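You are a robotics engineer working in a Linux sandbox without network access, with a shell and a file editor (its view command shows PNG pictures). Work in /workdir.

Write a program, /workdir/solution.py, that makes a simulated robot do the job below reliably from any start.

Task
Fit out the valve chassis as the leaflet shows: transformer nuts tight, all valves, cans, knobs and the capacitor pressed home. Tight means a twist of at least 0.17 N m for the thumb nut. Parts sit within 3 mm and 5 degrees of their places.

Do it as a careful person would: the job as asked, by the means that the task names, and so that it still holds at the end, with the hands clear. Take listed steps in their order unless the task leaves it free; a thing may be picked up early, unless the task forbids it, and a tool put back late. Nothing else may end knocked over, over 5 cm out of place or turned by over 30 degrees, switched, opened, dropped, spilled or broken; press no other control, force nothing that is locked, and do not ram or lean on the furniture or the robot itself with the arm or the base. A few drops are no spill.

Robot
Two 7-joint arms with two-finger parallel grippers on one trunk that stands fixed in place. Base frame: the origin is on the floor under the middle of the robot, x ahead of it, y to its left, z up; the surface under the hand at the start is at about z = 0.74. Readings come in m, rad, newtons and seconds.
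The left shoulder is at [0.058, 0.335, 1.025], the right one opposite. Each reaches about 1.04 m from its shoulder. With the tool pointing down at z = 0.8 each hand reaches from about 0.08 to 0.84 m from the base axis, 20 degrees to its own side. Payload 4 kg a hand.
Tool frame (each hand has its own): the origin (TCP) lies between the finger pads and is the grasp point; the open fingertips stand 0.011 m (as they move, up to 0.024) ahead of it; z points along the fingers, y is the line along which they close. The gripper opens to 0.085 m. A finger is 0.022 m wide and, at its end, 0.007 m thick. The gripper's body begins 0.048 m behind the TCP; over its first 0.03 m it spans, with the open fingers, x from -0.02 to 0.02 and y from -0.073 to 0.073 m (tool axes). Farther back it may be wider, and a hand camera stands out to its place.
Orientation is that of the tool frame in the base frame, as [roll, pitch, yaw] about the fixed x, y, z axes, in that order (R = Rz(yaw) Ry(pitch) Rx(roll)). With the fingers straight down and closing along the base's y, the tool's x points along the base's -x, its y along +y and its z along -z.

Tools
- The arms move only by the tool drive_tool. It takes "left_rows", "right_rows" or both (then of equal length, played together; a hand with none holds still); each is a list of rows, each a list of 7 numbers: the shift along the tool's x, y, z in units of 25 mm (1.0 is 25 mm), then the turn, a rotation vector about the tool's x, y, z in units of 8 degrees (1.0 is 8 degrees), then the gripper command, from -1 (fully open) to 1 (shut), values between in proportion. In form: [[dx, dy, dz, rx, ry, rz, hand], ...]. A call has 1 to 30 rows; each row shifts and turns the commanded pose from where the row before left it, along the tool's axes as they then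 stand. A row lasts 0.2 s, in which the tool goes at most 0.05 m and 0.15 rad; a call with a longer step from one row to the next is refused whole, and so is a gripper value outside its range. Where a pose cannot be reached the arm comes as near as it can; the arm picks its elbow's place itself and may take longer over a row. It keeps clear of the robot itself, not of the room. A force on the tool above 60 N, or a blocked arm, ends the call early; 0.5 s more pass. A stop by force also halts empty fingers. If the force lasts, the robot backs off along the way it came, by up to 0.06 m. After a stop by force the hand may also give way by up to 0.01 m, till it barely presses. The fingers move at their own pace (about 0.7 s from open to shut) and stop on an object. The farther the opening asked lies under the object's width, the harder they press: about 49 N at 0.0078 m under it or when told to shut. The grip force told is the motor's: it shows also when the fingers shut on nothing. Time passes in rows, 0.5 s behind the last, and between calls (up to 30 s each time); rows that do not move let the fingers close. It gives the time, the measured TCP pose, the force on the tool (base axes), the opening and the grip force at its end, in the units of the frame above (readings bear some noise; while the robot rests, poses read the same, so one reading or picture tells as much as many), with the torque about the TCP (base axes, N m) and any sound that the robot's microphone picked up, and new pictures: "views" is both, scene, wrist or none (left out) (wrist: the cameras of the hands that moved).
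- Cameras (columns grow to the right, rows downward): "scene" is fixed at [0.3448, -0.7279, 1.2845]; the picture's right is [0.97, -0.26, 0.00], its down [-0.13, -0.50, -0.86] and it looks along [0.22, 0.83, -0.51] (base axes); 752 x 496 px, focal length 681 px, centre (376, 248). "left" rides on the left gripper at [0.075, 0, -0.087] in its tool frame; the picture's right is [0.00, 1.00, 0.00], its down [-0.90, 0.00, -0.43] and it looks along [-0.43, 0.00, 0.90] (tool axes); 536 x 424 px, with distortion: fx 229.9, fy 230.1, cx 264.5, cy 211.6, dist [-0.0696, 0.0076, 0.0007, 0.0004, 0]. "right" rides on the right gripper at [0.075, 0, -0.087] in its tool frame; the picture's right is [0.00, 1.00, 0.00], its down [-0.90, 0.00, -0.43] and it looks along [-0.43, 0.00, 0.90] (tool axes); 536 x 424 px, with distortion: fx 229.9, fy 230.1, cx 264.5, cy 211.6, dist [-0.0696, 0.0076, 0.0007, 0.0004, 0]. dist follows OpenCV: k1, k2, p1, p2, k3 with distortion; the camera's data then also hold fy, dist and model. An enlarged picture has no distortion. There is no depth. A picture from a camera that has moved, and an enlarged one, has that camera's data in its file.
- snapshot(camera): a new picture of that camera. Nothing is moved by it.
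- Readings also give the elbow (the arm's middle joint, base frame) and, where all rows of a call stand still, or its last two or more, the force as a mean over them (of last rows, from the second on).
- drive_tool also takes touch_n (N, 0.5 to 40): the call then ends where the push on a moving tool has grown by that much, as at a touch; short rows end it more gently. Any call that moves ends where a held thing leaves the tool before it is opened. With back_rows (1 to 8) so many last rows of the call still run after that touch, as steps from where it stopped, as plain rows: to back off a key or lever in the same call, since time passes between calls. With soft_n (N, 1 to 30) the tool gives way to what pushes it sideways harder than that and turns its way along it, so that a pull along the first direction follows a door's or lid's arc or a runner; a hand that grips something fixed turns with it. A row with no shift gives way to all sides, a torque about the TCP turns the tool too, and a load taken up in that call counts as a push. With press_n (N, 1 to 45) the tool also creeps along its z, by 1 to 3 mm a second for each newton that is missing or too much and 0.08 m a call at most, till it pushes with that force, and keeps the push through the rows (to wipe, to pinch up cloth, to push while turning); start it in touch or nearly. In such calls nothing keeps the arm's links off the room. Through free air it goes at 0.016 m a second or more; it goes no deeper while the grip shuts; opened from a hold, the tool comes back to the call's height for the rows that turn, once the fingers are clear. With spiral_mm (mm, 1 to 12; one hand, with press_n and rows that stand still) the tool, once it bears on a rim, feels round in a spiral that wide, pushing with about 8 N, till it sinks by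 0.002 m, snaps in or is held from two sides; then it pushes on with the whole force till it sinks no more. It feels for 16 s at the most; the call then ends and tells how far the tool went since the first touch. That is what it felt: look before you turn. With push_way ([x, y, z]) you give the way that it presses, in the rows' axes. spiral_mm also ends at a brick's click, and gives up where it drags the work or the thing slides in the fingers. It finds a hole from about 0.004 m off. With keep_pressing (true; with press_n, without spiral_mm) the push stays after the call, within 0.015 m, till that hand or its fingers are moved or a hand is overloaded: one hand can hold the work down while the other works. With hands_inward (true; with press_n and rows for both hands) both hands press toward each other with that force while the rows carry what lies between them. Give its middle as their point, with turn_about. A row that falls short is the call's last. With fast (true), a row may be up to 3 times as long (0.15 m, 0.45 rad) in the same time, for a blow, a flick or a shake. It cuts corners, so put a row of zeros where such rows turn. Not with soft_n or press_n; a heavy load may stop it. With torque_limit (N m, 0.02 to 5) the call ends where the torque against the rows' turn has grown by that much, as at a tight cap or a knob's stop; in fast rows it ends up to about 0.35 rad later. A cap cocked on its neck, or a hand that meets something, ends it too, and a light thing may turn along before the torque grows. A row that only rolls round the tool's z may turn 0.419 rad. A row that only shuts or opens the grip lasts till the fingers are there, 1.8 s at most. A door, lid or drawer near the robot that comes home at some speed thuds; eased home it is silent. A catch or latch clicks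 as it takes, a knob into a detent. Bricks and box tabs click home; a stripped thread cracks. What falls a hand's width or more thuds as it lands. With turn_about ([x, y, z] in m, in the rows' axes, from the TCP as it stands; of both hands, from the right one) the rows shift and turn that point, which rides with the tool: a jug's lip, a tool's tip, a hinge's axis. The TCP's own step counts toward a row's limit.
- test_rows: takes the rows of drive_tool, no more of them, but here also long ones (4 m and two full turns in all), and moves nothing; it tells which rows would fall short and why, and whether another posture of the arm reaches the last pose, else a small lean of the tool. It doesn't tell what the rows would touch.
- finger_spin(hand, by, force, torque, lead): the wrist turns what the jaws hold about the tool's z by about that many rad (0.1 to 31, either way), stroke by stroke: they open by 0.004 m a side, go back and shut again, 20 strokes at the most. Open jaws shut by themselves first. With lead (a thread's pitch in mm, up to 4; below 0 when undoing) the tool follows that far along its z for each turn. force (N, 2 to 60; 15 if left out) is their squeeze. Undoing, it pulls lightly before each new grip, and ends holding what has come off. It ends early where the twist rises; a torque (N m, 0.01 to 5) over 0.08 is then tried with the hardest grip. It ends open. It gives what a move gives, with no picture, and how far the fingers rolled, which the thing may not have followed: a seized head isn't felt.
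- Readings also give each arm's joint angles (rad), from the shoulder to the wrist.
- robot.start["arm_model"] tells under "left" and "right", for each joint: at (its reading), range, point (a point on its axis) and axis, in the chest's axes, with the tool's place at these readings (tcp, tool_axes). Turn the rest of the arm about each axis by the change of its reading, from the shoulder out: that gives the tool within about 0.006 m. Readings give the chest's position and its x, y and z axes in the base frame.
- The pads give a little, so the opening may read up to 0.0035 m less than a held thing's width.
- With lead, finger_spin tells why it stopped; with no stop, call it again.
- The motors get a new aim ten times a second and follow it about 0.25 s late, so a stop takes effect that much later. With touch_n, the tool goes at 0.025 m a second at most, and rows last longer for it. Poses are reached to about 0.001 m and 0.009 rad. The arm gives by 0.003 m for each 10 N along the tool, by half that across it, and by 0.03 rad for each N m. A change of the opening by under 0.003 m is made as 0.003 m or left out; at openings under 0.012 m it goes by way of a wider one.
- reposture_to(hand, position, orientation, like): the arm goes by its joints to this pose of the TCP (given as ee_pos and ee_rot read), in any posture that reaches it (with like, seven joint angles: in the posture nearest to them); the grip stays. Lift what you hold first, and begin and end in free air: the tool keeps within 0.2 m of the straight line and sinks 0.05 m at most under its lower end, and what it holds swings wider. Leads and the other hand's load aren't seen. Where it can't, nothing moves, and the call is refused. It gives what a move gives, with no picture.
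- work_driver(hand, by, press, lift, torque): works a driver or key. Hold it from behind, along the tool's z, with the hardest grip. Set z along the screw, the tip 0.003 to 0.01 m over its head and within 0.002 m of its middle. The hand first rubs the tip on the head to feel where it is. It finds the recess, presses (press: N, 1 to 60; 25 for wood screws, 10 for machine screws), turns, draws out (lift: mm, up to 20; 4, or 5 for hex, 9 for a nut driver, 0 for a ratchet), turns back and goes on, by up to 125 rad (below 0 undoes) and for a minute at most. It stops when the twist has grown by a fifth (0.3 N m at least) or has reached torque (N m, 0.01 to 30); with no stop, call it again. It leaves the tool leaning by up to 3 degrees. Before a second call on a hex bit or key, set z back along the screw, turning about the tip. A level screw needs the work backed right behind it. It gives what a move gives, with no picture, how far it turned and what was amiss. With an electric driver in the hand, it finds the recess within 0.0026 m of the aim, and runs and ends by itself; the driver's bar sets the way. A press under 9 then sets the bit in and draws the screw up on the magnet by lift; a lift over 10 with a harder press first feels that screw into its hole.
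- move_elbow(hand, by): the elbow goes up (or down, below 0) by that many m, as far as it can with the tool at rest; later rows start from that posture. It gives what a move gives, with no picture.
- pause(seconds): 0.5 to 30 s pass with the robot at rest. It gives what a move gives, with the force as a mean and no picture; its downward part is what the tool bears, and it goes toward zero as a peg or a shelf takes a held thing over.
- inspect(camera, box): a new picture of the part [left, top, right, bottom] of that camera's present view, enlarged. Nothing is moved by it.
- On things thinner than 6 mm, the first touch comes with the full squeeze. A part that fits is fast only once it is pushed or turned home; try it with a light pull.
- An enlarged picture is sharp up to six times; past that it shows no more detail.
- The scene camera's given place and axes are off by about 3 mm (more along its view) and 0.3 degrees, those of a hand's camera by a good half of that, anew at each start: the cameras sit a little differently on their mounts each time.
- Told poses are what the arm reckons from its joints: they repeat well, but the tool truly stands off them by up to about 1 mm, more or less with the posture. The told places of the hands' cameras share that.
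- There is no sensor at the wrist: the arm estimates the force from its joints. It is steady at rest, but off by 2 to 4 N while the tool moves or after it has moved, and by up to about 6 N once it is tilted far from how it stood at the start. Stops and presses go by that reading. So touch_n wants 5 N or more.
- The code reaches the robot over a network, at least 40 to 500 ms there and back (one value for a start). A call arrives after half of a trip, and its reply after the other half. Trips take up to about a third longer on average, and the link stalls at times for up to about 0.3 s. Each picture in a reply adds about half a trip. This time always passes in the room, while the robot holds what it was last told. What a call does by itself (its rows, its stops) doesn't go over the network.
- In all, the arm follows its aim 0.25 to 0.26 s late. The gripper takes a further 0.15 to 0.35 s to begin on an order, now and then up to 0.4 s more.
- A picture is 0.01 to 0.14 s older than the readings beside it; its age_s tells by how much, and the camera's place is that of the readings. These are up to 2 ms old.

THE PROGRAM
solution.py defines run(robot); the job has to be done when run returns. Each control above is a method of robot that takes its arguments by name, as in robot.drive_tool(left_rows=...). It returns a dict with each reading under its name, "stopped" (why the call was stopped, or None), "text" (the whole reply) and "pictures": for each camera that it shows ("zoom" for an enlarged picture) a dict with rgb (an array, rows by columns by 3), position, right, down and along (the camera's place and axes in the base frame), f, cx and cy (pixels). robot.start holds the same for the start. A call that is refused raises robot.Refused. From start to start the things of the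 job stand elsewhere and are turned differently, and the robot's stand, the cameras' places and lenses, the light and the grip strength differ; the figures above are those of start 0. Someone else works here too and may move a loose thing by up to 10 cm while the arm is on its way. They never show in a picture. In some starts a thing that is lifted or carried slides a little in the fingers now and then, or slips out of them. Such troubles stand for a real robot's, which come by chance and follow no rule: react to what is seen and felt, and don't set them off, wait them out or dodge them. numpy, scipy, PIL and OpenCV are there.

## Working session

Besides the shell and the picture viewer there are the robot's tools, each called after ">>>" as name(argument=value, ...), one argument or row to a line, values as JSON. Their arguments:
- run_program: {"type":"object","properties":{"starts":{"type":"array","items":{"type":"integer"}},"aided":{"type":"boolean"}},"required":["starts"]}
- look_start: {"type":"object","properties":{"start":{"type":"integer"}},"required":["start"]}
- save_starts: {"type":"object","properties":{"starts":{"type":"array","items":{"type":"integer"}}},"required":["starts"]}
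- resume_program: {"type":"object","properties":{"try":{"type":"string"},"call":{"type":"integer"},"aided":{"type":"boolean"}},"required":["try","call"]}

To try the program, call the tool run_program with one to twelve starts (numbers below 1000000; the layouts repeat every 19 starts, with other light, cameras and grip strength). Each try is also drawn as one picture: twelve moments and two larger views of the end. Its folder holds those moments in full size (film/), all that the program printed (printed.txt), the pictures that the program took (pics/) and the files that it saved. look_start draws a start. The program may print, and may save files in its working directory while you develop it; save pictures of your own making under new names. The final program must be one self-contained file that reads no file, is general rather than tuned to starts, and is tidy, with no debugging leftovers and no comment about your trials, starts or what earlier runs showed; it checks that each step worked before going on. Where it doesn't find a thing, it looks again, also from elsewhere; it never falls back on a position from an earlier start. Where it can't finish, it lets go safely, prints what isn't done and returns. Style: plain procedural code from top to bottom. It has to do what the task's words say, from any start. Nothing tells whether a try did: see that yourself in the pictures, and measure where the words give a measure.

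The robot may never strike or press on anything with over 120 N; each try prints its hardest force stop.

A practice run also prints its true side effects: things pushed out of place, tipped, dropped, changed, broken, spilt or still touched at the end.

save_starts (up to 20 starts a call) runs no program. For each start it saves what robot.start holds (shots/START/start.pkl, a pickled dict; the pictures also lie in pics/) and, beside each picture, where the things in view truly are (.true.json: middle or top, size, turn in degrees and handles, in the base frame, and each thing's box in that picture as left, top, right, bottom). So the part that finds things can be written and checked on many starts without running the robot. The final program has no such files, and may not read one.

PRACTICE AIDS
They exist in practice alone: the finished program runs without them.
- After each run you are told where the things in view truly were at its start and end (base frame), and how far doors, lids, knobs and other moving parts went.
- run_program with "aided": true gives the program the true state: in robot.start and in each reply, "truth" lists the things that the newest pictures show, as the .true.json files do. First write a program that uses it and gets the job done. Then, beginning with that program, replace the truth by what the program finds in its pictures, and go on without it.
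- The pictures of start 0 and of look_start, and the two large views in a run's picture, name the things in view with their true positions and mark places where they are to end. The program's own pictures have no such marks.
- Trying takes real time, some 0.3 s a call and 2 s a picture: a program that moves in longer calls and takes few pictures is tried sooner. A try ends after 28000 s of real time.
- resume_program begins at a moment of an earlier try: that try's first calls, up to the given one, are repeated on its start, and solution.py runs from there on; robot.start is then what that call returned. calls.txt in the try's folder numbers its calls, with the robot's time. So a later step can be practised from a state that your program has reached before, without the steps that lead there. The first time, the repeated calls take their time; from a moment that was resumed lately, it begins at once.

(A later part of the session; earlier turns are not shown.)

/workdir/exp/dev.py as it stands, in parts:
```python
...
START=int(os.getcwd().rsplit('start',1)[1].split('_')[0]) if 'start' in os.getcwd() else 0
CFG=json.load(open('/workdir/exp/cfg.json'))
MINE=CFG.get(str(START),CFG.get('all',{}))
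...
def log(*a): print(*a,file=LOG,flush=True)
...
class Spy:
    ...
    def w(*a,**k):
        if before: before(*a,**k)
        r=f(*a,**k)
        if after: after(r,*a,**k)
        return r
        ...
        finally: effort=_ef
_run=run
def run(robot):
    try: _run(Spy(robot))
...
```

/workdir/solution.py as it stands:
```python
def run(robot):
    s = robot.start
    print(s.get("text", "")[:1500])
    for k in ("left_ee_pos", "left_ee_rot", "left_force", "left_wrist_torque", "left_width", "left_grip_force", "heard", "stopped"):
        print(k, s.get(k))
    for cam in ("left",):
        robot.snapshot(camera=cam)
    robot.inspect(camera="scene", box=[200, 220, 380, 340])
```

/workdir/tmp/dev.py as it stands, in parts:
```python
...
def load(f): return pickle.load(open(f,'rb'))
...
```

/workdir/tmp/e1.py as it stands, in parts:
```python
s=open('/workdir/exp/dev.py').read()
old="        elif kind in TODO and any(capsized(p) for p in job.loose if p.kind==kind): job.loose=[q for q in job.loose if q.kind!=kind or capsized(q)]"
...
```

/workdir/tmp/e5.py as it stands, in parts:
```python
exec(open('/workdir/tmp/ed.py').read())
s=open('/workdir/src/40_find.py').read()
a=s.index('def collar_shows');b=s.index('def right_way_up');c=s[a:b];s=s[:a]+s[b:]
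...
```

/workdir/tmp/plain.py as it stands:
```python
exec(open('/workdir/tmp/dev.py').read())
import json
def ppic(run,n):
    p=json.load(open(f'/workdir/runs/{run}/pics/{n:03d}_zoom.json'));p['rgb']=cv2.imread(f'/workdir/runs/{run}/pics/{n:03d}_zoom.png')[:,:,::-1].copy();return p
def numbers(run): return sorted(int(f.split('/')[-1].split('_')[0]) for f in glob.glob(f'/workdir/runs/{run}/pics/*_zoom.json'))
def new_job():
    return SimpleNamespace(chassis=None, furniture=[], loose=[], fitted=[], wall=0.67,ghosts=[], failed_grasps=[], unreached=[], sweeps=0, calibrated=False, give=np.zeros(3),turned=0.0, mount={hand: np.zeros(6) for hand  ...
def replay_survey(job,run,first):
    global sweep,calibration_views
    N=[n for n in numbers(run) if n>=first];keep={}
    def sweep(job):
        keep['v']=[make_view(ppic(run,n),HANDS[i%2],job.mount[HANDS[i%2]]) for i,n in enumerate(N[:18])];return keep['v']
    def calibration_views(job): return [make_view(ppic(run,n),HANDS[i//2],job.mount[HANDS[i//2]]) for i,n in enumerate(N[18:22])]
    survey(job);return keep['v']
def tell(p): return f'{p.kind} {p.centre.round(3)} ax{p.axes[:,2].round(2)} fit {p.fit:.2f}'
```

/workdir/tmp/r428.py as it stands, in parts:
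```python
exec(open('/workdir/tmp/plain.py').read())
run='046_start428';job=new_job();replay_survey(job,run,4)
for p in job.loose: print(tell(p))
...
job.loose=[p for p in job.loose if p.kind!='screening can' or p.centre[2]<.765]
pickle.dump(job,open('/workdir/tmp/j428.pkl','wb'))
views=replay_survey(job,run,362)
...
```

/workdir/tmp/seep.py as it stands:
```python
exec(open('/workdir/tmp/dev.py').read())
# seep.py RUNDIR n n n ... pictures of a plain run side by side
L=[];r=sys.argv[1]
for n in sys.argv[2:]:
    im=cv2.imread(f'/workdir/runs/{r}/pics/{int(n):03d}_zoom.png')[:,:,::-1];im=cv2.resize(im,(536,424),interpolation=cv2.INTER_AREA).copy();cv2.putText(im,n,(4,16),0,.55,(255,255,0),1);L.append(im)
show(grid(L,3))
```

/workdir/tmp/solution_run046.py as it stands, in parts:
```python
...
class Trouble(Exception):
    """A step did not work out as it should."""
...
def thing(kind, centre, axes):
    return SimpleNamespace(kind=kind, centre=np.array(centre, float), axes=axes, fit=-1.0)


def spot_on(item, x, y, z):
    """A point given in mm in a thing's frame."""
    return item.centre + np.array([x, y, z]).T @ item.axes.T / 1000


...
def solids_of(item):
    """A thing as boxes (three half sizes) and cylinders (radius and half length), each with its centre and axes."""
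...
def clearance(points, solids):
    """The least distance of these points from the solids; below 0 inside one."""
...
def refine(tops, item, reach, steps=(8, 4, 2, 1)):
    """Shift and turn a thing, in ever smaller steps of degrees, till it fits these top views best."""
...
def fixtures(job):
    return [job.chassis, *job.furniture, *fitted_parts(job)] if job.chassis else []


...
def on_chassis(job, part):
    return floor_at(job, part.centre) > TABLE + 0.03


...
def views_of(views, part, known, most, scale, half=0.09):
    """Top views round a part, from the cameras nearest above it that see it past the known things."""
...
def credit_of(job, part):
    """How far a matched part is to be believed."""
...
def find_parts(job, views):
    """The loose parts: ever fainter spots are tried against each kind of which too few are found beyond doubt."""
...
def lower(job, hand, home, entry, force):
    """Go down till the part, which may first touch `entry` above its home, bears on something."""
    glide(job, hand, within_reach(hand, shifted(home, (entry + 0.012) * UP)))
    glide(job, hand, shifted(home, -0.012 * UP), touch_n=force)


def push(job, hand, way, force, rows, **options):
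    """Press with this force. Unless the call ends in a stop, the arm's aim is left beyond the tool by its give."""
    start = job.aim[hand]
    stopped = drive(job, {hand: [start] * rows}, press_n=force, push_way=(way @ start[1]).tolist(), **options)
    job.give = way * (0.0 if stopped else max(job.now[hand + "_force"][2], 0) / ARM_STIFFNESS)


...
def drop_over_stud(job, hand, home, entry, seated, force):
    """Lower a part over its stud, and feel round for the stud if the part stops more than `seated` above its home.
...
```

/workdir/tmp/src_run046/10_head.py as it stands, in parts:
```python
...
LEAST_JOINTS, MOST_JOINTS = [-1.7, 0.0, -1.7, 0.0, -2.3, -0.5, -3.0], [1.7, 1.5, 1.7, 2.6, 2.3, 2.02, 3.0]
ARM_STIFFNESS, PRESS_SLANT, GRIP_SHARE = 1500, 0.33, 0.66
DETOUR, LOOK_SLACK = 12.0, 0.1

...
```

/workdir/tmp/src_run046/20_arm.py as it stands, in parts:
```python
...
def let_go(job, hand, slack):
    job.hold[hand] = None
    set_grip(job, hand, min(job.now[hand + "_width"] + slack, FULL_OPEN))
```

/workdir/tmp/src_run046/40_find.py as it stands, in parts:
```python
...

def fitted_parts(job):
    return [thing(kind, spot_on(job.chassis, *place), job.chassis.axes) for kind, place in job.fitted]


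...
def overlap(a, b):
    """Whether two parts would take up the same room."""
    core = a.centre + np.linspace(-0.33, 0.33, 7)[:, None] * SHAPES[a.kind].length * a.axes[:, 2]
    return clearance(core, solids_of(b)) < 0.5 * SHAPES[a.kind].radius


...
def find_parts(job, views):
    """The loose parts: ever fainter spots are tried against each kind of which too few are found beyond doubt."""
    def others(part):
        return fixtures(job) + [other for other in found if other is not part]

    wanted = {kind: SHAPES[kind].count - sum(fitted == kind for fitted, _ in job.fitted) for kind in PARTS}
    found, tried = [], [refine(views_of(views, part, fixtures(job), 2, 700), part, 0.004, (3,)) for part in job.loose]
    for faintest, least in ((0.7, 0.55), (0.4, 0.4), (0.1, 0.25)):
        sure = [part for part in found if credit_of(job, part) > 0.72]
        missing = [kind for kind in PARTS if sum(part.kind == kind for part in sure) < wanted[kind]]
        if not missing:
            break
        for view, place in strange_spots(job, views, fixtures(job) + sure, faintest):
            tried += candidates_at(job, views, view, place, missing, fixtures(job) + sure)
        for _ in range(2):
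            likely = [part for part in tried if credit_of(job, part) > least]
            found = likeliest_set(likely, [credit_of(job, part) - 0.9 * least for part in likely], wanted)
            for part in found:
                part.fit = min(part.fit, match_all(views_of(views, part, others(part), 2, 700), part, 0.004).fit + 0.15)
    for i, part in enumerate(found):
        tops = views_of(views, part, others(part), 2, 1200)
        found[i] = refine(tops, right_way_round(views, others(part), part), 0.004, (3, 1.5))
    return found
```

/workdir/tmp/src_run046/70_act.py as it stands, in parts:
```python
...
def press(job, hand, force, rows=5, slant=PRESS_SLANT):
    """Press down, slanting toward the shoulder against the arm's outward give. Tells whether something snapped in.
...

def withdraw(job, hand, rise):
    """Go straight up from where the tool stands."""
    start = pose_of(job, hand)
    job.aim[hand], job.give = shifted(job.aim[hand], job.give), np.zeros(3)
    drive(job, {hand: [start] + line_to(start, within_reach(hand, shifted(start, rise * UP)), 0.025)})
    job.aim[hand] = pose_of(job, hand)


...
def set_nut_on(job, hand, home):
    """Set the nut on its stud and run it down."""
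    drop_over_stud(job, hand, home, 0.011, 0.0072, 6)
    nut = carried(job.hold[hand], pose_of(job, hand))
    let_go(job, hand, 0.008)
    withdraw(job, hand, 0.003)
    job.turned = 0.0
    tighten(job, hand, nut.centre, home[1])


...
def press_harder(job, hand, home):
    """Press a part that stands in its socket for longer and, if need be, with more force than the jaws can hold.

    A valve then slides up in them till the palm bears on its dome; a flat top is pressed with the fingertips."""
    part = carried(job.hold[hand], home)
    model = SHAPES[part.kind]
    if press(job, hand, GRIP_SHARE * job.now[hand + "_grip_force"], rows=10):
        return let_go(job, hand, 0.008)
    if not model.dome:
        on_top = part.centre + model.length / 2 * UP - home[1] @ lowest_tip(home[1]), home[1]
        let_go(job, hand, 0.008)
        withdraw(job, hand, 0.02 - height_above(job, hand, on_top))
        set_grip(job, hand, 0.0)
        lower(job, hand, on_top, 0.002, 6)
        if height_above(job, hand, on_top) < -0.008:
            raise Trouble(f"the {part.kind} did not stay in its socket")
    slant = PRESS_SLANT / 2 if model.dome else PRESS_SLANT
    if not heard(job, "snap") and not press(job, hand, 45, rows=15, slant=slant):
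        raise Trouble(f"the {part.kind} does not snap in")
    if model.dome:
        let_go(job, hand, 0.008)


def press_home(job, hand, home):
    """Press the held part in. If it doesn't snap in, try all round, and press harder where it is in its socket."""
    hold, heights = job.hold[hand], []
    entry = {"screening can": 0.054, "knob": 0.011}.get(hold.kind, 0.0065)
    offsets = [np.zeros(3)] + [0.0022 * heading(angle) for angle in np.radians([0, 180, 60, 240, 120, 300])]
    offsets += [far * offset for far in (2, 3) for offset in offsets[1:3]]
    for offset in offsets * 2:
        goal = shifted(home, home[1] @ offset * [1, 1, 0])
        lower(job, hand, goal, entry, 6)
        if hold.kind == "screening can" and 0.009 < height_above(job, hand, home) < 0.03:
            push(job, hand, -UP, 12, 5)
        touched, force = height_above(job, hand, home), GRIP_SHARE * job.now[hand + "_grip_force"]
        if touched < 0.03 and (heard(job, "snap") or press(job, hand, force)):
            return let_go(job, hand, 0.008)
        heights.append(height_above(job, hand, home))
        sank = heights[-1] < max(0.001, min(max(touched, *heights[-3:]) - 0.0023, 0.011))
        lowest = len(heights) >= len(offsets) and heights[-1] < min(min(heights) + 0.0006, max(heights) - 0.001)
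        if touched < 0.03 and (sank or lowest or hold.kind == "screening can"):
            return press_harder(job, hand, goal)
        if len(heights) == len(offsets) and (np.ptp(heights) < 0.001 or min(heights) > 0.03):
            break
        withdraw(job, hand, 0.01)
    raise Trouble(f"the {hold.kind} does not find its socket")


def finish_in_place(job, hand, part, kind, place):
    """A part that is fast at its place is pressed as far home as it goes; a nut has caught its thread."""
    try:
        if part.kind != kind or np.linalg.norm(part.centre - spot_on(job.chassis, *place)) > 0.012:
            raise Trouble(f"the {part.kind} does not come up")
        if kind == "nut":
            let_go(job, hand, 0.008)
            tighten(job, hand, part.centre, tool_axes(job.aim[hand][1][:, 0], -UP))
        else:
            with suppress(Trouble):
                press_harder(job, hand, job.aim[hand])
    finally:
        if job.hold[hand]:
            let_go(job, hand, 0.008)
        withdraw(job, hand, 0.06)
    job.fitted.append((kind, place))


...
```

```bash
cd /workdir && cp tmp/solution_run046.py solution.py
cat > tmp/side.py <<'EOF'
import re,sys,glob
import numpy as np
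np.set_printoptions(suppress=True,linewidth=200,precision=1)
SH={'L':np.array([.058,.335,0]),'R':np.array([.058,-.335,0])}
rows=[]
for d in sorted(glob.glob('/workdir/runs/0*')):
    name=d.split('/')[-1]
    if int(name[:3])<int(sys.argv[1]): continue
    try: L=open(d+'/log.txt').read().split('\n')
    except: continue
    seq=[]
    for l in L:
        if l.startswith('=== STEP'): kind=' '.join(l.split()[3:]).split(' call')[0]
        m=re.search(r'([LR]) \[(.*?)\] F\[(.*?)\] w(\S+) g(\S+)',l)
        if not m: continue
        p=np.array(m[2].split(),float);F=np.array(m[3].split(','),float);fn=l.split()[2]
        seq.append((fn,p,F,l))
        if fn=='withdraw' and len(seq)>3 and 'let_go' in seq[-2][0] and 'press>push' in seq[-3][0] and 'STOP' not in seq[-3][3]:
            k=-3
            while 'press>push' in seq[k][0] and 'STOP' not in seq[k][3]: k-=1
            out=(p-SH[m[1]])*[1,1,0];out/=np.linalg.norm(out);across=np.array([-out[1],out[0],0]);B=np.array([out,across,[0,0,1]])
            s,e,o=seq[k][1],seq[-3][1],seq[-2][1];F=B@seq[-3][2];F0=B@seq[-2][2]
            comp=max(F[2],0)/1.5*.313
            obs=1000*B@(p-o)-[comp,0,0]
            sink=1000*(s[2]-e[2])+max(F[2],0)/1.5*.95
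            pred=1000*B@(s-e)-[.33*sink,0,0]
            rows.append((name,l.split()[0],kind,-3-k,obs[:2],pred[:2],F,F0,1000*B@(p-o),1000*B@(o-e),'pop' in l))
print(len(rows))
O=np.array([r[4] for r in rows]);P=np.array([r[5] for r in rows]);F=np.array([r[6] for r in rows]);F0=np.array([r[7] for r in rows]);N=np.array([r[8] for r in rows])
print('net drift pct',np.percentile(np.hypot(*N[:,:2].T),[50,75,90,95,99,100]))
for nm,X in (('integr',P),('F',F[:,:2]),('dF',(F-F0)[:,:2])):
    for a in (0,1):
        A=np.c_[X[:,a],F[:,2],np.ones(len(X))];c=np.linalg.lstsq(A,O[:,a],rcond=None)[0];print(nm,a,np.array2string(c,precision=2),'sd',O[:,a].std().round(2),'->',(O[:,a]-A@c).std().round(2))
for r in sorted(rows,key=lambda r:-np.hypot(*r[8][:2]))[:25]: print(*r[:4],'obs',r[4],'pred',r[5],'F',r[6],'F0',r[7],'net',r[8][:2],'open',r[9],r[10])
print('pops');[print(*r[:4],'obs',r[4],'pred',r[5],'F',r[6],'net',r[8][:2],'open',r[9]) for r in rows if r[10]]
EOF
python3 tmp/side.py 33
```

```text
601
net drift pct [0.9 1.3 1.8 2.2 3.  4.1]
integr 0 [ 0.47  0.07 -1.02] sd 0.86 -> 0.74
integr 1 [ 0.82  0.03 -0.43] sd 0.65 -> 0.57
F 0 [-0.21 -0.05 -0.93] sd 0.86 -> 0.75
F 1 [-0.14  0.   -0.02] sd 0.65 -> 0.62
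dF 0 [-0.3  -0.07 -0.6 ] sd 0.86 -> 0.67
dF 1 [-0.37 -0.01  0.09] sd 0.65 -> 0.56
038_start344 295 screening can 2 obs [-5.5 -0.1] pred [-4.5 -0.8] F [2.8 1.8 6.6] F0 [-5.7  0.5  0.5] net [-4.1 -0.1] open [0. 0. 0.] False
042_start364 364 screening can 4 obs [-5.9 -0.2] pred [-4.  -0.2] F [ 2.7  0.8 12.7] F0 [-2.1 -0.3  0.1] net [-3.2 -0.2] open [-1.   0.1 -1.3] False
041_start358 64 large valve 6 obs [-4.5 -0.3] pred [-11.6  -0.7] F [5.7 0.8 6.3] F0 [ 0.4 -0.   0.2] net [-3.2 -0.3] open [0. 0. 0.] False
038_start347 485 knob 4 obs [-4.9 -0.1] pred [-4.1 -0.1] F [8.4 2.  7.9] F0 [-1.3  2.5  0.5] net [-3.2 -0.1] open [0.1 0.  0. ] False
042_start364 317 screening can 2 obs [-5.4 -0.7] pred [-4.4 -0.5] F [ 7.7  0.2 10.7] F0 [-1.3 -1.   0.5] net [-3.1 -0.7] open [ 0.6  0.1 -0.4] False
038_start344 450 coil can 4 obs [-0.7  2.7] pred [-3.  2.] F [ 2.2 -2.5 11.7] F0 [0.8 0.5 1.8] net [1.8 2.7] open [-0.1  0.1 -0.1] False
037_start333 333 screening can 2 obs [-4.5  1.3] pred [-3.3  0. ] F [ 7.5 -1.   8.1] F0 [-0.   0.5 -2.6] net [-2.8  1.3] open [ 0.7 -0.   0. ] False
042_start371 429 knob 2 obs [-4.2 -0.1] pred [-5.5  0.2] F [9.5 0.1 6.2] F0 [ 2.3  0.2 -0.8] net [-2.9 -0.1] open [-0.1 -0.8 -0.2] False
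041_start359 61 large valve 6 obs [-4.8  0.2] pred [-12.    0.2] F [7.2 1.7 9.1] F0 [0.3 0.9 0. ] net [-2.9  0.2] open [-0.1 -0.  -0.1] False
037_start343 404 coil can 4 obs [-0.6  0.9] pred [-4.1  0. ] F [ 0.2  0.3 15.1] F0 [0.7 0.5 2.1] net [2.5 0.9] open [ 0.   0.  -0.1] False
038_start353 151 tall valve 2 obs [0.3 0.4] pred [-3.4  0.2] F [-0.9  2.3 11.2] F0 [1.  3.2 0.7] net [2.6 0.4] open [-0.   0.1 -0.1] False
037_start337 328 screening can 4 obs [-0.2  0.8] pred [-3.1  0.5] F [-3.5 -0.6 13. ] F0 [-0.1  1.3  0.1] net [2.5 0.8] open [-0.1 -0.1  0. ] False
038_start351 366 screening can 2 obs [-4.2  0.3] pred [-3.9 -0.2] F [ 4.5 -0.1  7.6] F0 [-2.2 -0.5  0.6] net [-2.6  0.3] open [ 0.   0.  -0.1] False
042_start366 410 knob 2 obs [-3.3  1.6] pred [-5.2  0.1] F [ 8.8 -1.1  6. ] F0 [ 0.8 -0.9  0.8] net [-2.1  1.6] open [ 0.1 -0.1  0. ] False
037_start342 380 screening can 4 obs [-0.5 -1.5] pred [-3.1 -0.4] F [ 0.8  0.1 12.3] F0 [ 0.9 -0.7  1.7] net [ 2.  -1.5] open [-0.1  0.1  0. ] False
037_start340 420 coil can 2 obs [-2.6  2.4] pred [-3.3  1.5] F [ 3.1 -2.4 10. ] F0 [ 2.3  0.5 -1. ] net [-0.5  2.4] open [ 0.  -0.2  0. ] False
041_start357 62 large valve 6 obs [-4.9  0.3] pred [-12.2   0.6] F [ 4.5  0.6 12. ] F0 [-0.5  0.9  0. ] net [-2.4  0.3] open [-0.1 -0.  -0.1] False
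038_start346 414 knob 2 obs [-3.5  0.1] pred [-4.5 -0.2] F [7.8 1.1 5.3] F0 [ 0.9  0.9 -0.7] net [-2.4  0.1] open [0. 0. 0.] False
037_start339 421 coil can 2 obs [-0.4 -0.3] pred [-2.6 -0.2] F [-0.4 -0.6 13.1] F0 [-0.8 -0.3 -0.5] net [ 2.4 -0.3] open [-0.1  0.  -0.1] False
042_start365 330 screening can 2 obs [ 0.4 -0.9] pred [-2.5 -0.7] F [-1.9  0.   8.8] F0 [-0.7 -1.1 -2.3] net [ 2.2 -0.9] open [-0.1  0.1  0. ] False
033_start321 324 screening can 2 obs [ 0.1 -0.7] pred [-2.9 -0.5] F [ 0.5  0.2 10.3] F0 [ 1.1 -1.1  1. ] net [ 2.3 -0.7] open [-0.1 -0.  -0.1] False
037_start343 428 coil can 2 obs [-0.5 -0.2] pred [-2.9  0.2] F [-1.8 -1.2 13.8] F0 [-1.8 -1.1  2.9] net [ 2.3 -0.2] open [0. 0. 0.] False
045_start413 142 screening can 4 obs [-0.1 -0.2] pred [-3.2  0. ] F [ 1.4  0.1 11.8] F0 [ 3.3 -0.   1.4] net [ 2.3 -0.2] open [-0.1 -0.1  0. ] False
042_start363 448 knob 2 obs [-3.8  0.4] pred [-5.   0.3] F [6.1 0.4 7.2] F0 [0.2 0.5 1.9] net [-2.2  0.4] open [0.1 0.  0. ] False
042_start364 421 coil can 2 obs [-0.1  0.7] pred [-2.8  0.2] F [ 1.   0.2 10.9] F0 [1.3 0.6 1.6] net [2.2 0.7] open [ 0.   0.  -0.1] False
pops
```

```bash
cd /workdir && cat >> tmp/side.py <<'EOF'
print()
comp=np.c_[np.maximum(F[:,2],0)/1.5*.313,0*F[:,2]]
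for share in (1,.7,.6,.5):
  for k in (0,.25,.33,.4,.5):
    net=O+share*comp+k*(F-F0)[:,:2];print(share,k,np.percentile(np.hypot(*net.T),[50,90,99,99.7,100]),'428:',np.hypot(*(np.array([-2.7,-5.8])+share*np.array([1.1,1.2])+k*np.array([5.2,10.1]))).round(1))
EOF
python3 tmp/side.py 33 | tail -20
cat > tmp/seedtest.py <<'EOF'
exec(open('/workdir/tmp/plain.py').read())
# how well does "the next step's part stands at its place" fit in stored surveys?
import os
F=sorted(f for f in glob.glob('/workdir/runs/0[34]*/survey*.pkl') if int(f.split('/')[-2][:3])>=32)
for f in F[int(sys.argv[1])::2]:
    try: job=SimpleNamespace(**{"unreached":[],**load(f)})
    except Exception as e: continue
    if not job.fitted or len(job.fitted)>=len(STEPS) or job.fitted!=STEPS[:len(job.fitted)]: continue
    kind,place=STEPS[len(job.fitted)]
    c=thing(kind,spot_on(job.chassis,*place),job.chassis.axes)
    r=refine(views_of(job.views,c,fixtures(job),2,700),c,.004,(3,))
    there=[tell(p) for p in job.loose if np.linalg.norm((p.centre-c.centre)[:2])<.02]
    print(f.split('/')[-2],f[-7:-4],kind,'credit %.2f'%credit_of(job,r),'fit %.2f'%r.fit,there or '',flush=True)
EOF
export OMP_NUM_THREADS=1; (python3 tmp/seedtest.py 0 > tmp/a.txt 2>&1 & python3 tmp/seedtest.py 1 > tmp/b.txt 2>&1; wait); cat tmp/a.txt tmp/b.txt | wc -l; cat tmp/a.txt tmp/b.txt | awk '{for(i=1;i<=NF;i++) if($i=="credit") print $(i+1), $0}' | sort -gr | cut -d' ' -f2- | head -40 | cut -c1-200
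```

```text
1 0 [0.9 1.8 3.  3.2 4.1] 428: 4.9
1 0.25 [1.  1.7 2.4 2.6 2.8] 428: 2.1
1 0.33 [1.1 1.9 2.5 2.8 2.9] 428: 1.3
1 0.4 [1.2 2.1 2.7 2.9 3.1] 428: 0.7
1 0.5 [1.4 2.3 3.2 3.4 3.4] 428: 1.1
0.7 0 [1.  1.8 3.4 3.9 4.5] 428: 5.3
0.7 0.25 [0.7 1.4 1.9 2.4 2.8] 428: 2.5
0.7 0.33 [0.7 1.4 2.  2.2 2.4] 428: 1.6
0.7 0.4 [0.8 1.5 2.1 2.3 2.6] 428: 0.9
0.7 0.5 [0.9 1.8 2.6 2.7 2.9] 428: 0.7
0.6 0 [1.  1.9 3.6 4.1 4.7] 428: 5.5
0.6 0.25 [0.7 1.4 2.  2.4 3.1] 428: 2.7
0.6 0.33 [0.7 1.3 1.9 2.1 2.7] 428: 1.8
0.6 0.4 [0.7 1.4 2.  2.3 2.4] 428: 1.0
0.6 0.5 [0.8 1.7 2.5 2.6 2.7] 428: 0.6
0.5 0 [1.1 2.1 3.8 4.3 4.8] 428: 5.6
0.5 0.25 [0.8 1.4 2.1 2.6 3.3] 428: 2.8
0.5 0.33 [0.7 1.4 2.  2.2 3. ] 428: 1.9
0.5 0.4 [0.7 1.4 1.9 2.3 2.6] 428: 1.2
0.5 0.5 [0.8 1.5 2.3 2.4 2.8] 428: 0.5
35
032_start304 928 coil can credit 0.68 fit 0.79 ['coil can [0.569 0.079 0.798] ax[-0.99  0.13  0.  ] fit 0.54']
032_start304 854 coil can credit 0.68 fit 0.79 ['coil can [0.569 0.078 0.819] ax[0. 0. 1.] fit 0.64']
032_start304 817 coil can credit 0.67 fit 0.78 ['coil can [0.569 0.077 0.819] ax[0. 0. 1.] fit 0.64']
032_start304 705 coil can credit 0.67 fit 0.78 ['coil can [0.569 0.077 0.819] ax[0. 0. 1.] fit 0.64']
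032_start304 612 coil can credit 0.67 fit 0.78 ['coil can [0.57  0.079 0.798] ax[-0.99  0.13  0.  ] fit 0.55']
032_start304 743 coil can credit 0.66 fit 0.78 ['coil can [0.568 0.077 0.819] ax[0. 0. 1.] fit 0.62']
032_start304 642 coil can credit 0.66 fit 0.77 
032_start304 891 coil can credit 0.60 fit 0.72 ['coil can [0.57  0.077 0.819] ax[0. 0. 1.] fit 0.62']
032_start304 780 coil can credit 0.56 fit 0.69 ['coil can [0.569 0.077 0.819] ax[0. 0. 1.] fit 0.59']
032_start304 669 coil can credit 0.56 fit 0.69 
032_start300 478 coil can credit 0.50 fit 0.64 ['coil can [0.591 0.096 0.819] ax[0. 0. 1.] fit 0.55']
037_start336 187 large valve credit 0.08 fit 0.24 
042_start362 444 knob credit -0.02 fit 0.07 
032_start304 178 capacitor credit -0.04 fit 0.18 
042_start363 269 small valve credit -0.08 fit 0.12 
037_start332 341 screening can credit -0.09 fit 0.12 
038_start351 122 capacitor credit -0.10 fit 0.13 
038_start355 324 screening can credit -0.12 fit 0.10 
037_start336 121 capacitor credit -0.13 fit 0.10 
032_start309 125 capacitor credit -0.17 fit 0.07 
032_start311 454 screening can credit -0.18 fit 0.05 
032_start300 427 coil can credit -0.21 fit 0.04 
032_start304 558 coil can credit -0.23 fit 0.01 
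038_start347 433 coil can credit -0.24 fit 0.01 
038_start347 276 small valve credit -0.29 fit -0.03 
037_start339 293 small valve credit -0.29 fit -0.03 
032_start311 226 large valve credit -0.29 fit -0.03 
037_start341 282 small valve credit -0.32 fit -0.05 
032_start304 316 tall valve credit -0.61 fit -0.27 
037_start343 084 nut credit -1.00 fit -0.01 
037_start342 118 nut credit -1.00 fit 0.30 ['nut [0.428 0.206 0.835] ax[ 0.31 -0.95  0.  ] fit 0.66']
037_start338 093 nut credit -1.00 fit -0.04 
032_start311 147 nut credit -1.00 fit 0.02 
032_start311 107 nut credit -1.00 fit 0.02 
032_start300 112 nut credit -1.00 fit -0.07 
```

```bash
cd /workdir && cat runs/*/printed.txt | grep Setback | sed 's/\(small valve\|tall valve\|large valve\|screening can\|coil can\|capacitor\|knob\|transformer\)/X/' | sort | uniq -c | sort -rn | head -40; grep -l "did not run down\|nut does not go over" runs/*/printed.txt; for f in runs/*/log.txt; do grep -H -E "^   nut \[.* 0\.8[23][0-9]* *\]" $f; done | head -20
```

```text
     74 Setback: the X is no longer where it was.
     65 Setback: the X slipped out of the fingers.
     31 Setback: an arm did not get where it should.
     27 Setback: the X is held the wrong way up.
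     25 Setback: the nut slipped out of the fingers.
     25 Setback: 0.066 is not a number from 1 to 45.
     24 Setback: something is in the way of the fingers.
     23 Setback: there is no room for the fingers round the X.
     23 Setback: the jaws did not close on a X.
     23 Setback: the X does not find its socket.
     20 Setback: no loose X is to be seen.
     18 Setback: the jaws did not close on a nut.
     15 Setback: the other hand did not get hold of the X.
     14 Setback: the nut had to be tipped over.
     13 Setback: the X had to be tipped over.
     13 Setback: 0.0 is not a number from 1 to 45.
     11 Setback: the X does not snap in.
     10 Setback: the X looks different each time.
     10 Setback: no grasp brings the nut to its place.
      9 Setback: the nut had to be drawn into the open.
      9 Setback: the nut did not run down its stud.
      9 Setback: the X had to be drawn into the open.
      7 Setback: there is no room for the fingers round the nut.
      5 Setback: test.
      5 Setback: forgot.
      4 Setback: the fingers can't get at the X.
      3 Setback: the chassis is not where it was.
      3 Setback: the chassis is not to be seen.
      3 Setback: the X came out again.
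      2 Setback: the nut is no longer where it was.
      2 Setback: the nut does not go over its stud.
      2 Setback: the fingers can't get at the nut.
      2 Setback: the X does not go over its valve.
      2 Setback: the X did not stay in its socket.
      2 Setback: no loose nut is to be seen.
      2 Setback: an arm was stopped on its way.
      2 Setback: 0.132 is not a number from 1 to 45.
      1 Setback: the rows must be a list of 1 to 30 entries.
      1 Setback: the place of the X is out of reach.
      1 Setback: the X does not go over its stud.
runs/014_start22/printed.txt
runs/017_start55/printed.txt
runs/023_start104/printed.txt
runs/024_start104/printed.txt
runs/024_start120/printed.txt
runs/024_start121/printed.txt
runs/037_start342/printed.txt
runs/017_start55/log.txt:   nut [0.642  0.1464 0.8285] ax[0. 0. 1.] fit 0.83
runs/017_start55/log.txt:   nut [0.6419 0.1455 0.8285] ax[0. 0. 1.] fit 0.85
runs/024_start104/log.txt:   nut [0.5755 0.2133 0.8348] ax[ 0.99 -0.1   0.  ] fit 0.82
runs/024_start104/log.txt:   nut [0.576  0.2145 0.8348] ax[ 0.99 -0.1   0.  ] fit 0.78
runs/024_start120/log.txt:   nut [0.4119 0.0305 0.8348] ax[0.1  0.99 0.  ] fit 0.77
runs/024_start120/log.txt:   nut [0.4119 0.0311 0.8348] ax[0.45 0.89 0.  ] fit 0.79
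runs/024_start120/log.txt:   nut [0.4108 0.03   0.8348] ax[0.28 0.96 0.  ] fit 0.76
runs/024_start120/log.txt:   nut [0.4119 0.0306 0.8348] ax[0.16 0.99 0.  ] fit 0.77
runs/024_start120/log.txt:   nut [0.4143 0.0834 0.8348] ax[-0.41  0.91  0.  ] fit 0.80
runs/024_start120/log.txt:   nut [0.4145 0.0838 0.8348] ax[0.09 1.   0.  ] fit 0.73
runs/024_start120/log.txt:   nut [0.4147 0.0818 0.8348] ax[0.1  0.99 0.  ] fit 0.80
runs/024_start121/log.txt:   nut [0.4067 0.1948 0.8348] ax[0. 1. 0.] fit 0.83
runs/024_start121/log.txt:   nut [0.4069 0.1953 0.8348] ax[0. 1. 0.] fit 0.83
runs/037_start342/log.txt:   nut [0.4281 0.2062 0.8346] ax[ 0.31 -0.95  0.  ] fit 0.66
```

```bash
cd /workdir && python3 - <<'EOF'
p='src/40_find.py'
s=open(p).read()
old='''    core = a.centre + np.linspace(-0.33, 0.33, 7)[:, None] * SHAPES[a.kind].length * a.axes[:, 2]
    return clearance(core, solids_of(b)) < 0.5 * SHAPES[a.kind].radius
'''
new='''    model = SHAPES[a.kind]
    half = min(0.33 * model.length, model.length / 2 - 0.6 * model.radius)
    core = a.centre + np.linspace(-half, half, 7)[:, None] * a.axes[:, 2]
    return clearance(core, solids_of(b)) < 0.5 * model.radius
'''
assert old in s; s=s.replace(old,new)
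old='''    """The loose parts: ever fainter spots are tried against each kind of which too few are found beyond doubt."""
'''
new='''    """The loose parts: ever fainter spots are tried against each kind of which too few are found beyond doubt.

    First it tries where parts were last seen, and whether the next one to be fitted stands at its place."""
'''
assert old in s; s=s.replace(old,new)
old='''    found, tried = [], [refine(views_of(views, part, fixtures(job), 2, 700), part, 0.004, (3,)) for part in job.loose]
'''
new='''    guesses = [*job.loose, at_its_place(job, *STEPS[len(job.fitted)])]
    found, tried = [], [refine(views_of(views, part, fixtures(job), 2, 700), part, 0.004, (3,)) for part in guesses]
'''
assert old in s; s=s.replace(old,new)
old='''def fitted_parts(job):
    return [thing(kind, spot_on(job.chassis, *place), job.chassis.axes) for kind, place in job.fitted]
'''
new='''def at_its_place(job, kind, place):
    return thing(kind, spot_on(job.chassis, *place), job.chassis.axes)


def fitted_parts(job):
    return [at_its_place(job, *step) for step in job.fitted]
'''
assert old in s; s=s.replace(old,new)
open(p,'w').write(s)

p='src/70_act.py'
s=open(p).read()
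old='''def withdraw(job, hand, rise):
'''
new='''def release(job, hand):
    """Let go of a part that was pressed. The sideways load that leaves the tool tells how far aside its aim lies."""
    loaded = np.array(job.now[hand + "_force"])
    let_go(job, hand, 0.008)
    if job.give.any():
        job.give[:2] = 0.7 * job.give[:2] - (loaded - job.now[hand + "_force"])[:2] / SIDE_STIFFNESS


def withdraw(job, hand, rise):
'''
assert old in s; s=s.replace(old,new)
for old,new in (('''rows=10):
        return let_go(job, hand, 0.008)''','''rows=10):
        return release(job, hand)'''),
('''        let_go(job, hand, 0.008)
        withdraw(job, hand, 0.02 - height_above''','''        release(job, hand)
        withdraw(job, hand, 0.02 - height_above'''),
('''    if model.dome:
        let_go(job, hand, 0.008)''','''    if model.dome:
        release(job, hand)'''),
('''or press(job, hand, force)):
            return let_go(job, hand, 0.008)''','''or press(job, hand, force)):
            return release(job, hand)'''),
('''        if job.hold[hand]:
            let_go(job, hand, 0.008)
        withdraw(job, hand, 0.06)''','''        if job.hold[hand]:
            release(job, hand)
        withdraw(job, hand, 0.06)''')):
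    assert s.count(old)==1,old; s=s.replace(old,new)
open(p,'w').write(s)
p='src/10_head.py'
s=open(p).read()
old="ARM_STIFFNESS, PRESS_SLANT, GRIP_SHARE = 1500, 0.33, 0.66\n"
new="ARM_STIFFNESS, SIDE_STIFFNESS, PRESS_SLANT, GRIP_SHARE = 1500, 3000, 0.33, 0.66\n"
assert old in s; open(p,'w').write(s.replace(old,new))
EOF
cat src/20_arm.py | sed -n '/^def would_meet/,$p'; cat src/60_plan.py | sed -n '/^def send/,/^def /p;/^def route/,/^def /p'
```

```text
def would_meet(job, paths):
    """Whether the two hands would come close to each other if they went their ways together."""
    left, right = padded(paths).values()
    first, second = paths
    return any(clearance(hand_points(a, FULL_OPEN, job.hold[first]), hand_solids(job, second, b)) < 0.03
               for a, b in zip(left[2:-1], right[2:-1]))


def parked(job, hand):
    """A pose out of the other hand's way; on the left it has to keep off the wall."""
    aside = min(job.wall - 0.21, 0.55) if hand == "left" else -0.46
    return np.array([0.44, aside, 0.98]), tool_axes(heading(0), -UP)


def tangled(job, hand):
    joints = np.array(job.now[hand + "_joint angles"])
    return ((joints < LEAST_JOINTS) | (joints > MOST_JOINTS)).any()


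def tool_at(job, hand, joints):
    """The tool's pose at these joint angles."""
    model, chest = job.robot.start["arm_model"][hand], np.transpose(job.robot.start["chest axes"])
    position, axes = np.array(model["tcp"]), np.transpose(model["tool_axes"])
    for point, axis, angle in reversed(list(zip(model["point"], model["axis"], joints - model["at"]))):
        spin = turn(angle * np.array(axis))
        position, axes = point + spin @ (position - point), spin @ axes
    return job.robot.start["chest position"] + chest @ position, chest @ axes


def untangle(job, hand):
    """Bring an arm whose shoulder or wrist has swung over back to its usual posture, in stages, high over the bench."""
    if tangled(job, hand):
        drive(job, {hand: route(job, hand, shifted(parked(job, hand), 0.02 * UP), job.aim[OTHER[hand]])})
    if tangled(job, hand):
        for joints in np.linspace(job.now[hand + "_joint angles"], USUAL_JOINTS, 5)[1:]:
            position, axes = tool_at(job, hand, joints)
            with suppress(job.robot.Refused):
                job.now = job.robot.reposture_to(hand=hand, position=position.tolist(), like=joints.tolist(),
                                                 orientation=Rotation.from_matrix(axes).as_euler("xyz").tolist())
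        job.aim[hand] = pose_of(job, hand)


def raise_elbow(job, hand):
    """Bring the elbow of an empty hand back on top, from where it has swung to in the course of the work."""
    sag = SHOULDER[hand][2] + UPPER_ARM * np.cos(posture(hand, job.aim[hand])[3]) - job.now[hand + "_elbow"][2]
    if sag > 0.02 and not job.hold[hand]:
        with suppress(job.robot.Refused):
            job.now = job.robot.move_elbow(hand=hand, by=float(sag))


def travel(job, goals, slack=0.01):
    """Bring hands to their poses through free air: together, or in the order given where they would meet."""
    for _ in range(3):
        due = [hand for hand, goal in goals.items() if not alike(job.aim[hand], goal, 0.004, 0.03)]
        if not due:
            return
        for hand in due:
            untangle(job, hand)
            raise_elbow(job, hand)
        others = [job.aim[OTHER[due[0]]], goals[due[0]]]
        paths = {hand: route(job, hand, goals[hand], other) for hand, other in zip(due, others)}
        for group in [{hand: paths[hand]} for hand in due] if len(due) == 2 and would_meet(job, paths) else [paths]:
            if drive(job, group):
                raise Trouble("an arm was stopped on its way")
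    missed = [goal for hand, goal in goals.items() if apart(job.aim[hand], goal)[0] > slack]
    if missed:
        job.unreached += missed
        raise Trouble("an arm did not get where it should")


def send(job, hand, goal, slack=0.01):
    """One hand goes to a pose while the other gets out of its way."""
    travel(job, {OTHER[hand]: parked(job, OTHER[hand]), hand: goal}, slack)


def set_grip(job, hand, opening):
    job.opening[hand] = opening
    drive(job, {hand: [job.aim[hand]]})
    return job.now[hand + "_width"]


def let_go(job, hand, slack):
    job.hold[hand] = None
    set_grip(job, hand, min(job.now[hand + "_width"] + slack, FULL_OPEN))
```

```bash
cd /workdir && cat > tmp/r428b.py <<'EOF'
exec(open('/workdir/tmp/plain.py').read())
run='046_start428';job=load('/workdir/tmp/j428.pkl')
for first in (362,447,522,596,671,745,821,895,969):
    job.loose=[p for p in job.loose if not on_chassis(job,p)]
    replay_survey(job,run,first)
    print(first,[tell(p)+' %.2f'%credit_of(job,p) for p in job.loose if p.kind=='screening can'],flush=True)
EOF
cat > tmp/resurvey.py <<'EOF'
exec(open('/workdir/tmp/plain.py').read())
# find_parts again on stored mid-job surveys; prints differences from what was found then
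F=sorted(f for f in glob.glob('/workdir/runs/0[34]*/survey*.pkl') if int(f.split('/')[-2][:3])>=33)
for f in F:
    job=SimpleNamespace(**{"unreached":[],**load(f)})
    if not job.fitted or len(job.fitted)>=len(STEPS) or job.fitted!=STEPS[:len(job.fitted)]: continue
    old=job.loose;job.loose=[p for p in old if not on_chassis(job,p)];new=find_parts(job,job.views)
    same=lambda a,b:a.kind==b.kind and np.linalg.norm(a.centre-b.centre)<.006 and abs(a.axes[:,2]@b.axes[:,2])>.9
    print(f.split('/')[-2],f[-7:-4],STEPS[len(job.fitted)][0],'LOST',[tell(p) for p in old if not any(same(p,q) for q in new)],'NEW',[tell(p) for p in new if not any(same(p,q) for q in old)],flush=True)
EOF
export OMP_NUM_THREADS=1; (python3 tmp/r428b.py > tmp/a.txt 2>&1 & python3 tmp/resurvey.py > tmp/b.txt 2>&1; wait); cut -c1-330 tmp/a.txt tmp/b.txt
```

```text
362 ['screening can [0.443 0.087 0.816] ax[0. 0. 1.] fit 0.56 0.48', 'screening can [0.732 0.153 0.753] ax[-0.28  0.96  0.  ] fit 0.72 0.95', 'screening can [ 0.473 -0.101  0.753] ax[-0.05  1.    0.  ] fit 0.71 0.94']
447 ['screening can [0.443 0.087 0.816] ax[0. 0. 1.] fit 0.65 0.60', 'screening can [0.732 0.153 0.753] ax[-0.26  0.97  0.  ] fit 0.74 0.97', 'screening can [ 0.581 -0.001  0.77 ] ax[0. 0. 1.] fit 0.78 0.87']
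522 ['screening can [0.732 0.153 0.753] ax[-0.26  0.97  0.  ] fit 0.71 0.93', 'screening can [0.443 0.087 0.816] ax[0. 0. 1.] fit 0.74 0.73', 'screening can [ 0.58 -0.    0.77] ax[0. 0. 1.] fit 0.77 0.87']
596 ['screening can [0.442 0.087 0.816] ax[0. 0. 1.] fit 0.59 0.53', 'screening can [0.731 0.152 0.753] ax[-0.28  0.96  0.  ] fit 0.72 0.95', 'screening can [0.581 0.001 0.77 ] ax[0. 0. 1.] fit 0.88 1.01']
671 ['screening can [0.443 0.087 0.816] ax[0. 0. 1.] fit 0.61 0.56', 'screening can [0.732 0.152 0.753] ax[-0.26  0.97  0.  ] fit 0.74 0.98', 'screening can [ 0.58  -0.002  0.77 ] ax[0. 0. 1.] fit 0.78 0.87']
745 ['screening can [0.443 0.087 0.816] ax[0. 0. 1.] fit 0.73 0.71', 'screening can [0.732 0.153 0.753] ax[-0.26  0.97  0.  ] fit 0.73 0.96', 'screening can [ 0.581 -0.001  0.77 ] ax[0. 0. 1.] fit 0.79 0.89']
821 ['screening can [0.58  0.001 0.77 ] ax[0. 0. 1.] fit 0.88 1.01', 'screening can [0.443 0.087 0.816] ax[0. 0. 1.] fit 0.55 0.48', 'screening can [0.732 0.152 0.753] ax[-0.26  0.97  0.  ] fit 0.73 0.96']
895 ['screening can [0.443 0.087 0.816] ax[0. 0. 1.] fit 0.63 0.58', 'screening can [0.732 0.152 0.753] ax[-0.26  0.97  0.  ] fit 0.74 0.97', 'screening can [0.581 0.001 0.77 ] ax[0. 0. 1.] fit 0.77 0.87']
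969 ['screening can [0.732 0.153 0.753] ax[-0.26  0.97  0.  ] fit 0.72 0.95', 'screening can [ 0.581 -0.     0.77 ] ax[0. 0. 1.] fit 0.78 0.88', 'screening can [0.442 0.087 0.814] ax[0. 0. 1.] fit 0.72 0.69']
037_start332 341 screening can LOST [] NEW []
037_start336 121 capacitor LOST [] NEW []
037_start336 187 large valve LOST [] NEW []
037_start338 093 nut LOST [] NEW []
037_start339 293 small valve LOST [] NEW []
037_start341 282 small valve LOST [] NEW []
037_start342 118 nut LOST ['nut [0.428 0.206 0.835] ax[ 0.31 -0.95  0.  ] fit 0.66'] NEW ['nut [0.428 0.201 0.83 ] ax[0. 0. 1.] fit 0.68']
037_start343 084 nut LOST [] NEW []
038_start347 276 small valve LOST [] NEW []
038_start347 433 coil can LOST [] NEW []
038_start351 122 capacitor LOST [] NEW []
038_start355 324 screening can LOST [] NEW []
042_start362 444 knob LOST [] NEW []
042_start363 269 small valve LOST [] NEW []
```

```bash
cd /workdir && python3 - <<'EOF'
p='exp/dev.py'
s=open(p).read()
s=s.replace("_run=run\n",'''if 'unpressed' in MINE or 'doubted' in MINE:
    _ph2,_sn,_in=press_home,set_nut_on,install;SEEN=set()
    def once(what,job,hand):
        key=len(job.fitted)
        if job.hold[hand].kind in MINE.get(what,[]) and key not in SEEN: SEEN.add(key);log('--- INJECTED',what);return True
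    def press_home(job,hand,home):
        if not once('unpressed',job,hand): return _ph2(job,hand,home)
        kind=job.hold[hand].kind;lower(job,hand,home,{"screening can": 0.054, "knob": 0.011}.get(kind, 0.0065),6);let_go(job,hand,.008);raise Trouble('test')
    def set_nut_on(job,hand,home):
        if not once('unpressed',job,hand): return _sn(job,hand,home)
        drop_over_stud(job, hand, home, 0.011, 0.0072, 6);let_go(job,hand,.008);raise Trouble('test')
    def install(job,hand,place):
        doubt=once('doubted',job,hand);_in(job,hand,place)
        if doubt: job.fitted.pop();raise Trouble('test')
if 'fitted' in MINE:
    _sv=survey
    def survey(job):
        if 'fitted' in MINE: job.fitted=list(STEPS[:MINE.pop('fitted')])
        _sv(job)
_run=run
''')
open(p,'w').write(s)
import json
ALL=["capacitor","large valve","tall valve","small valve","screening can","coil can","knob","nut","transformer"]
json.dump({"428":{"steps":[4,8,9,10,11,12,13],"unpressed":["screening can"]},
"424":{"steps":[0,1,8,11],"unpressed":["nut"],"doubted":["transformer","screening can"]},
"426":{"steps":[3,4,5,8,14,16],"unpressed":ALL},
"429":{"steps":[3,4,5,8,14,16],"doubted":ALL},
"433":{"steps":[8,9,11,12,14,15],"unpressed":["screening can","coil can"]},
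"430":{"steps":[0,1,8,11],"doubted":["nut"],"unpressed":["screening can"]}},open('exp/cfg.json','w'))
EOF
./build.sh src/90_run.py exp/dev.py
```

```text
(no output)
```

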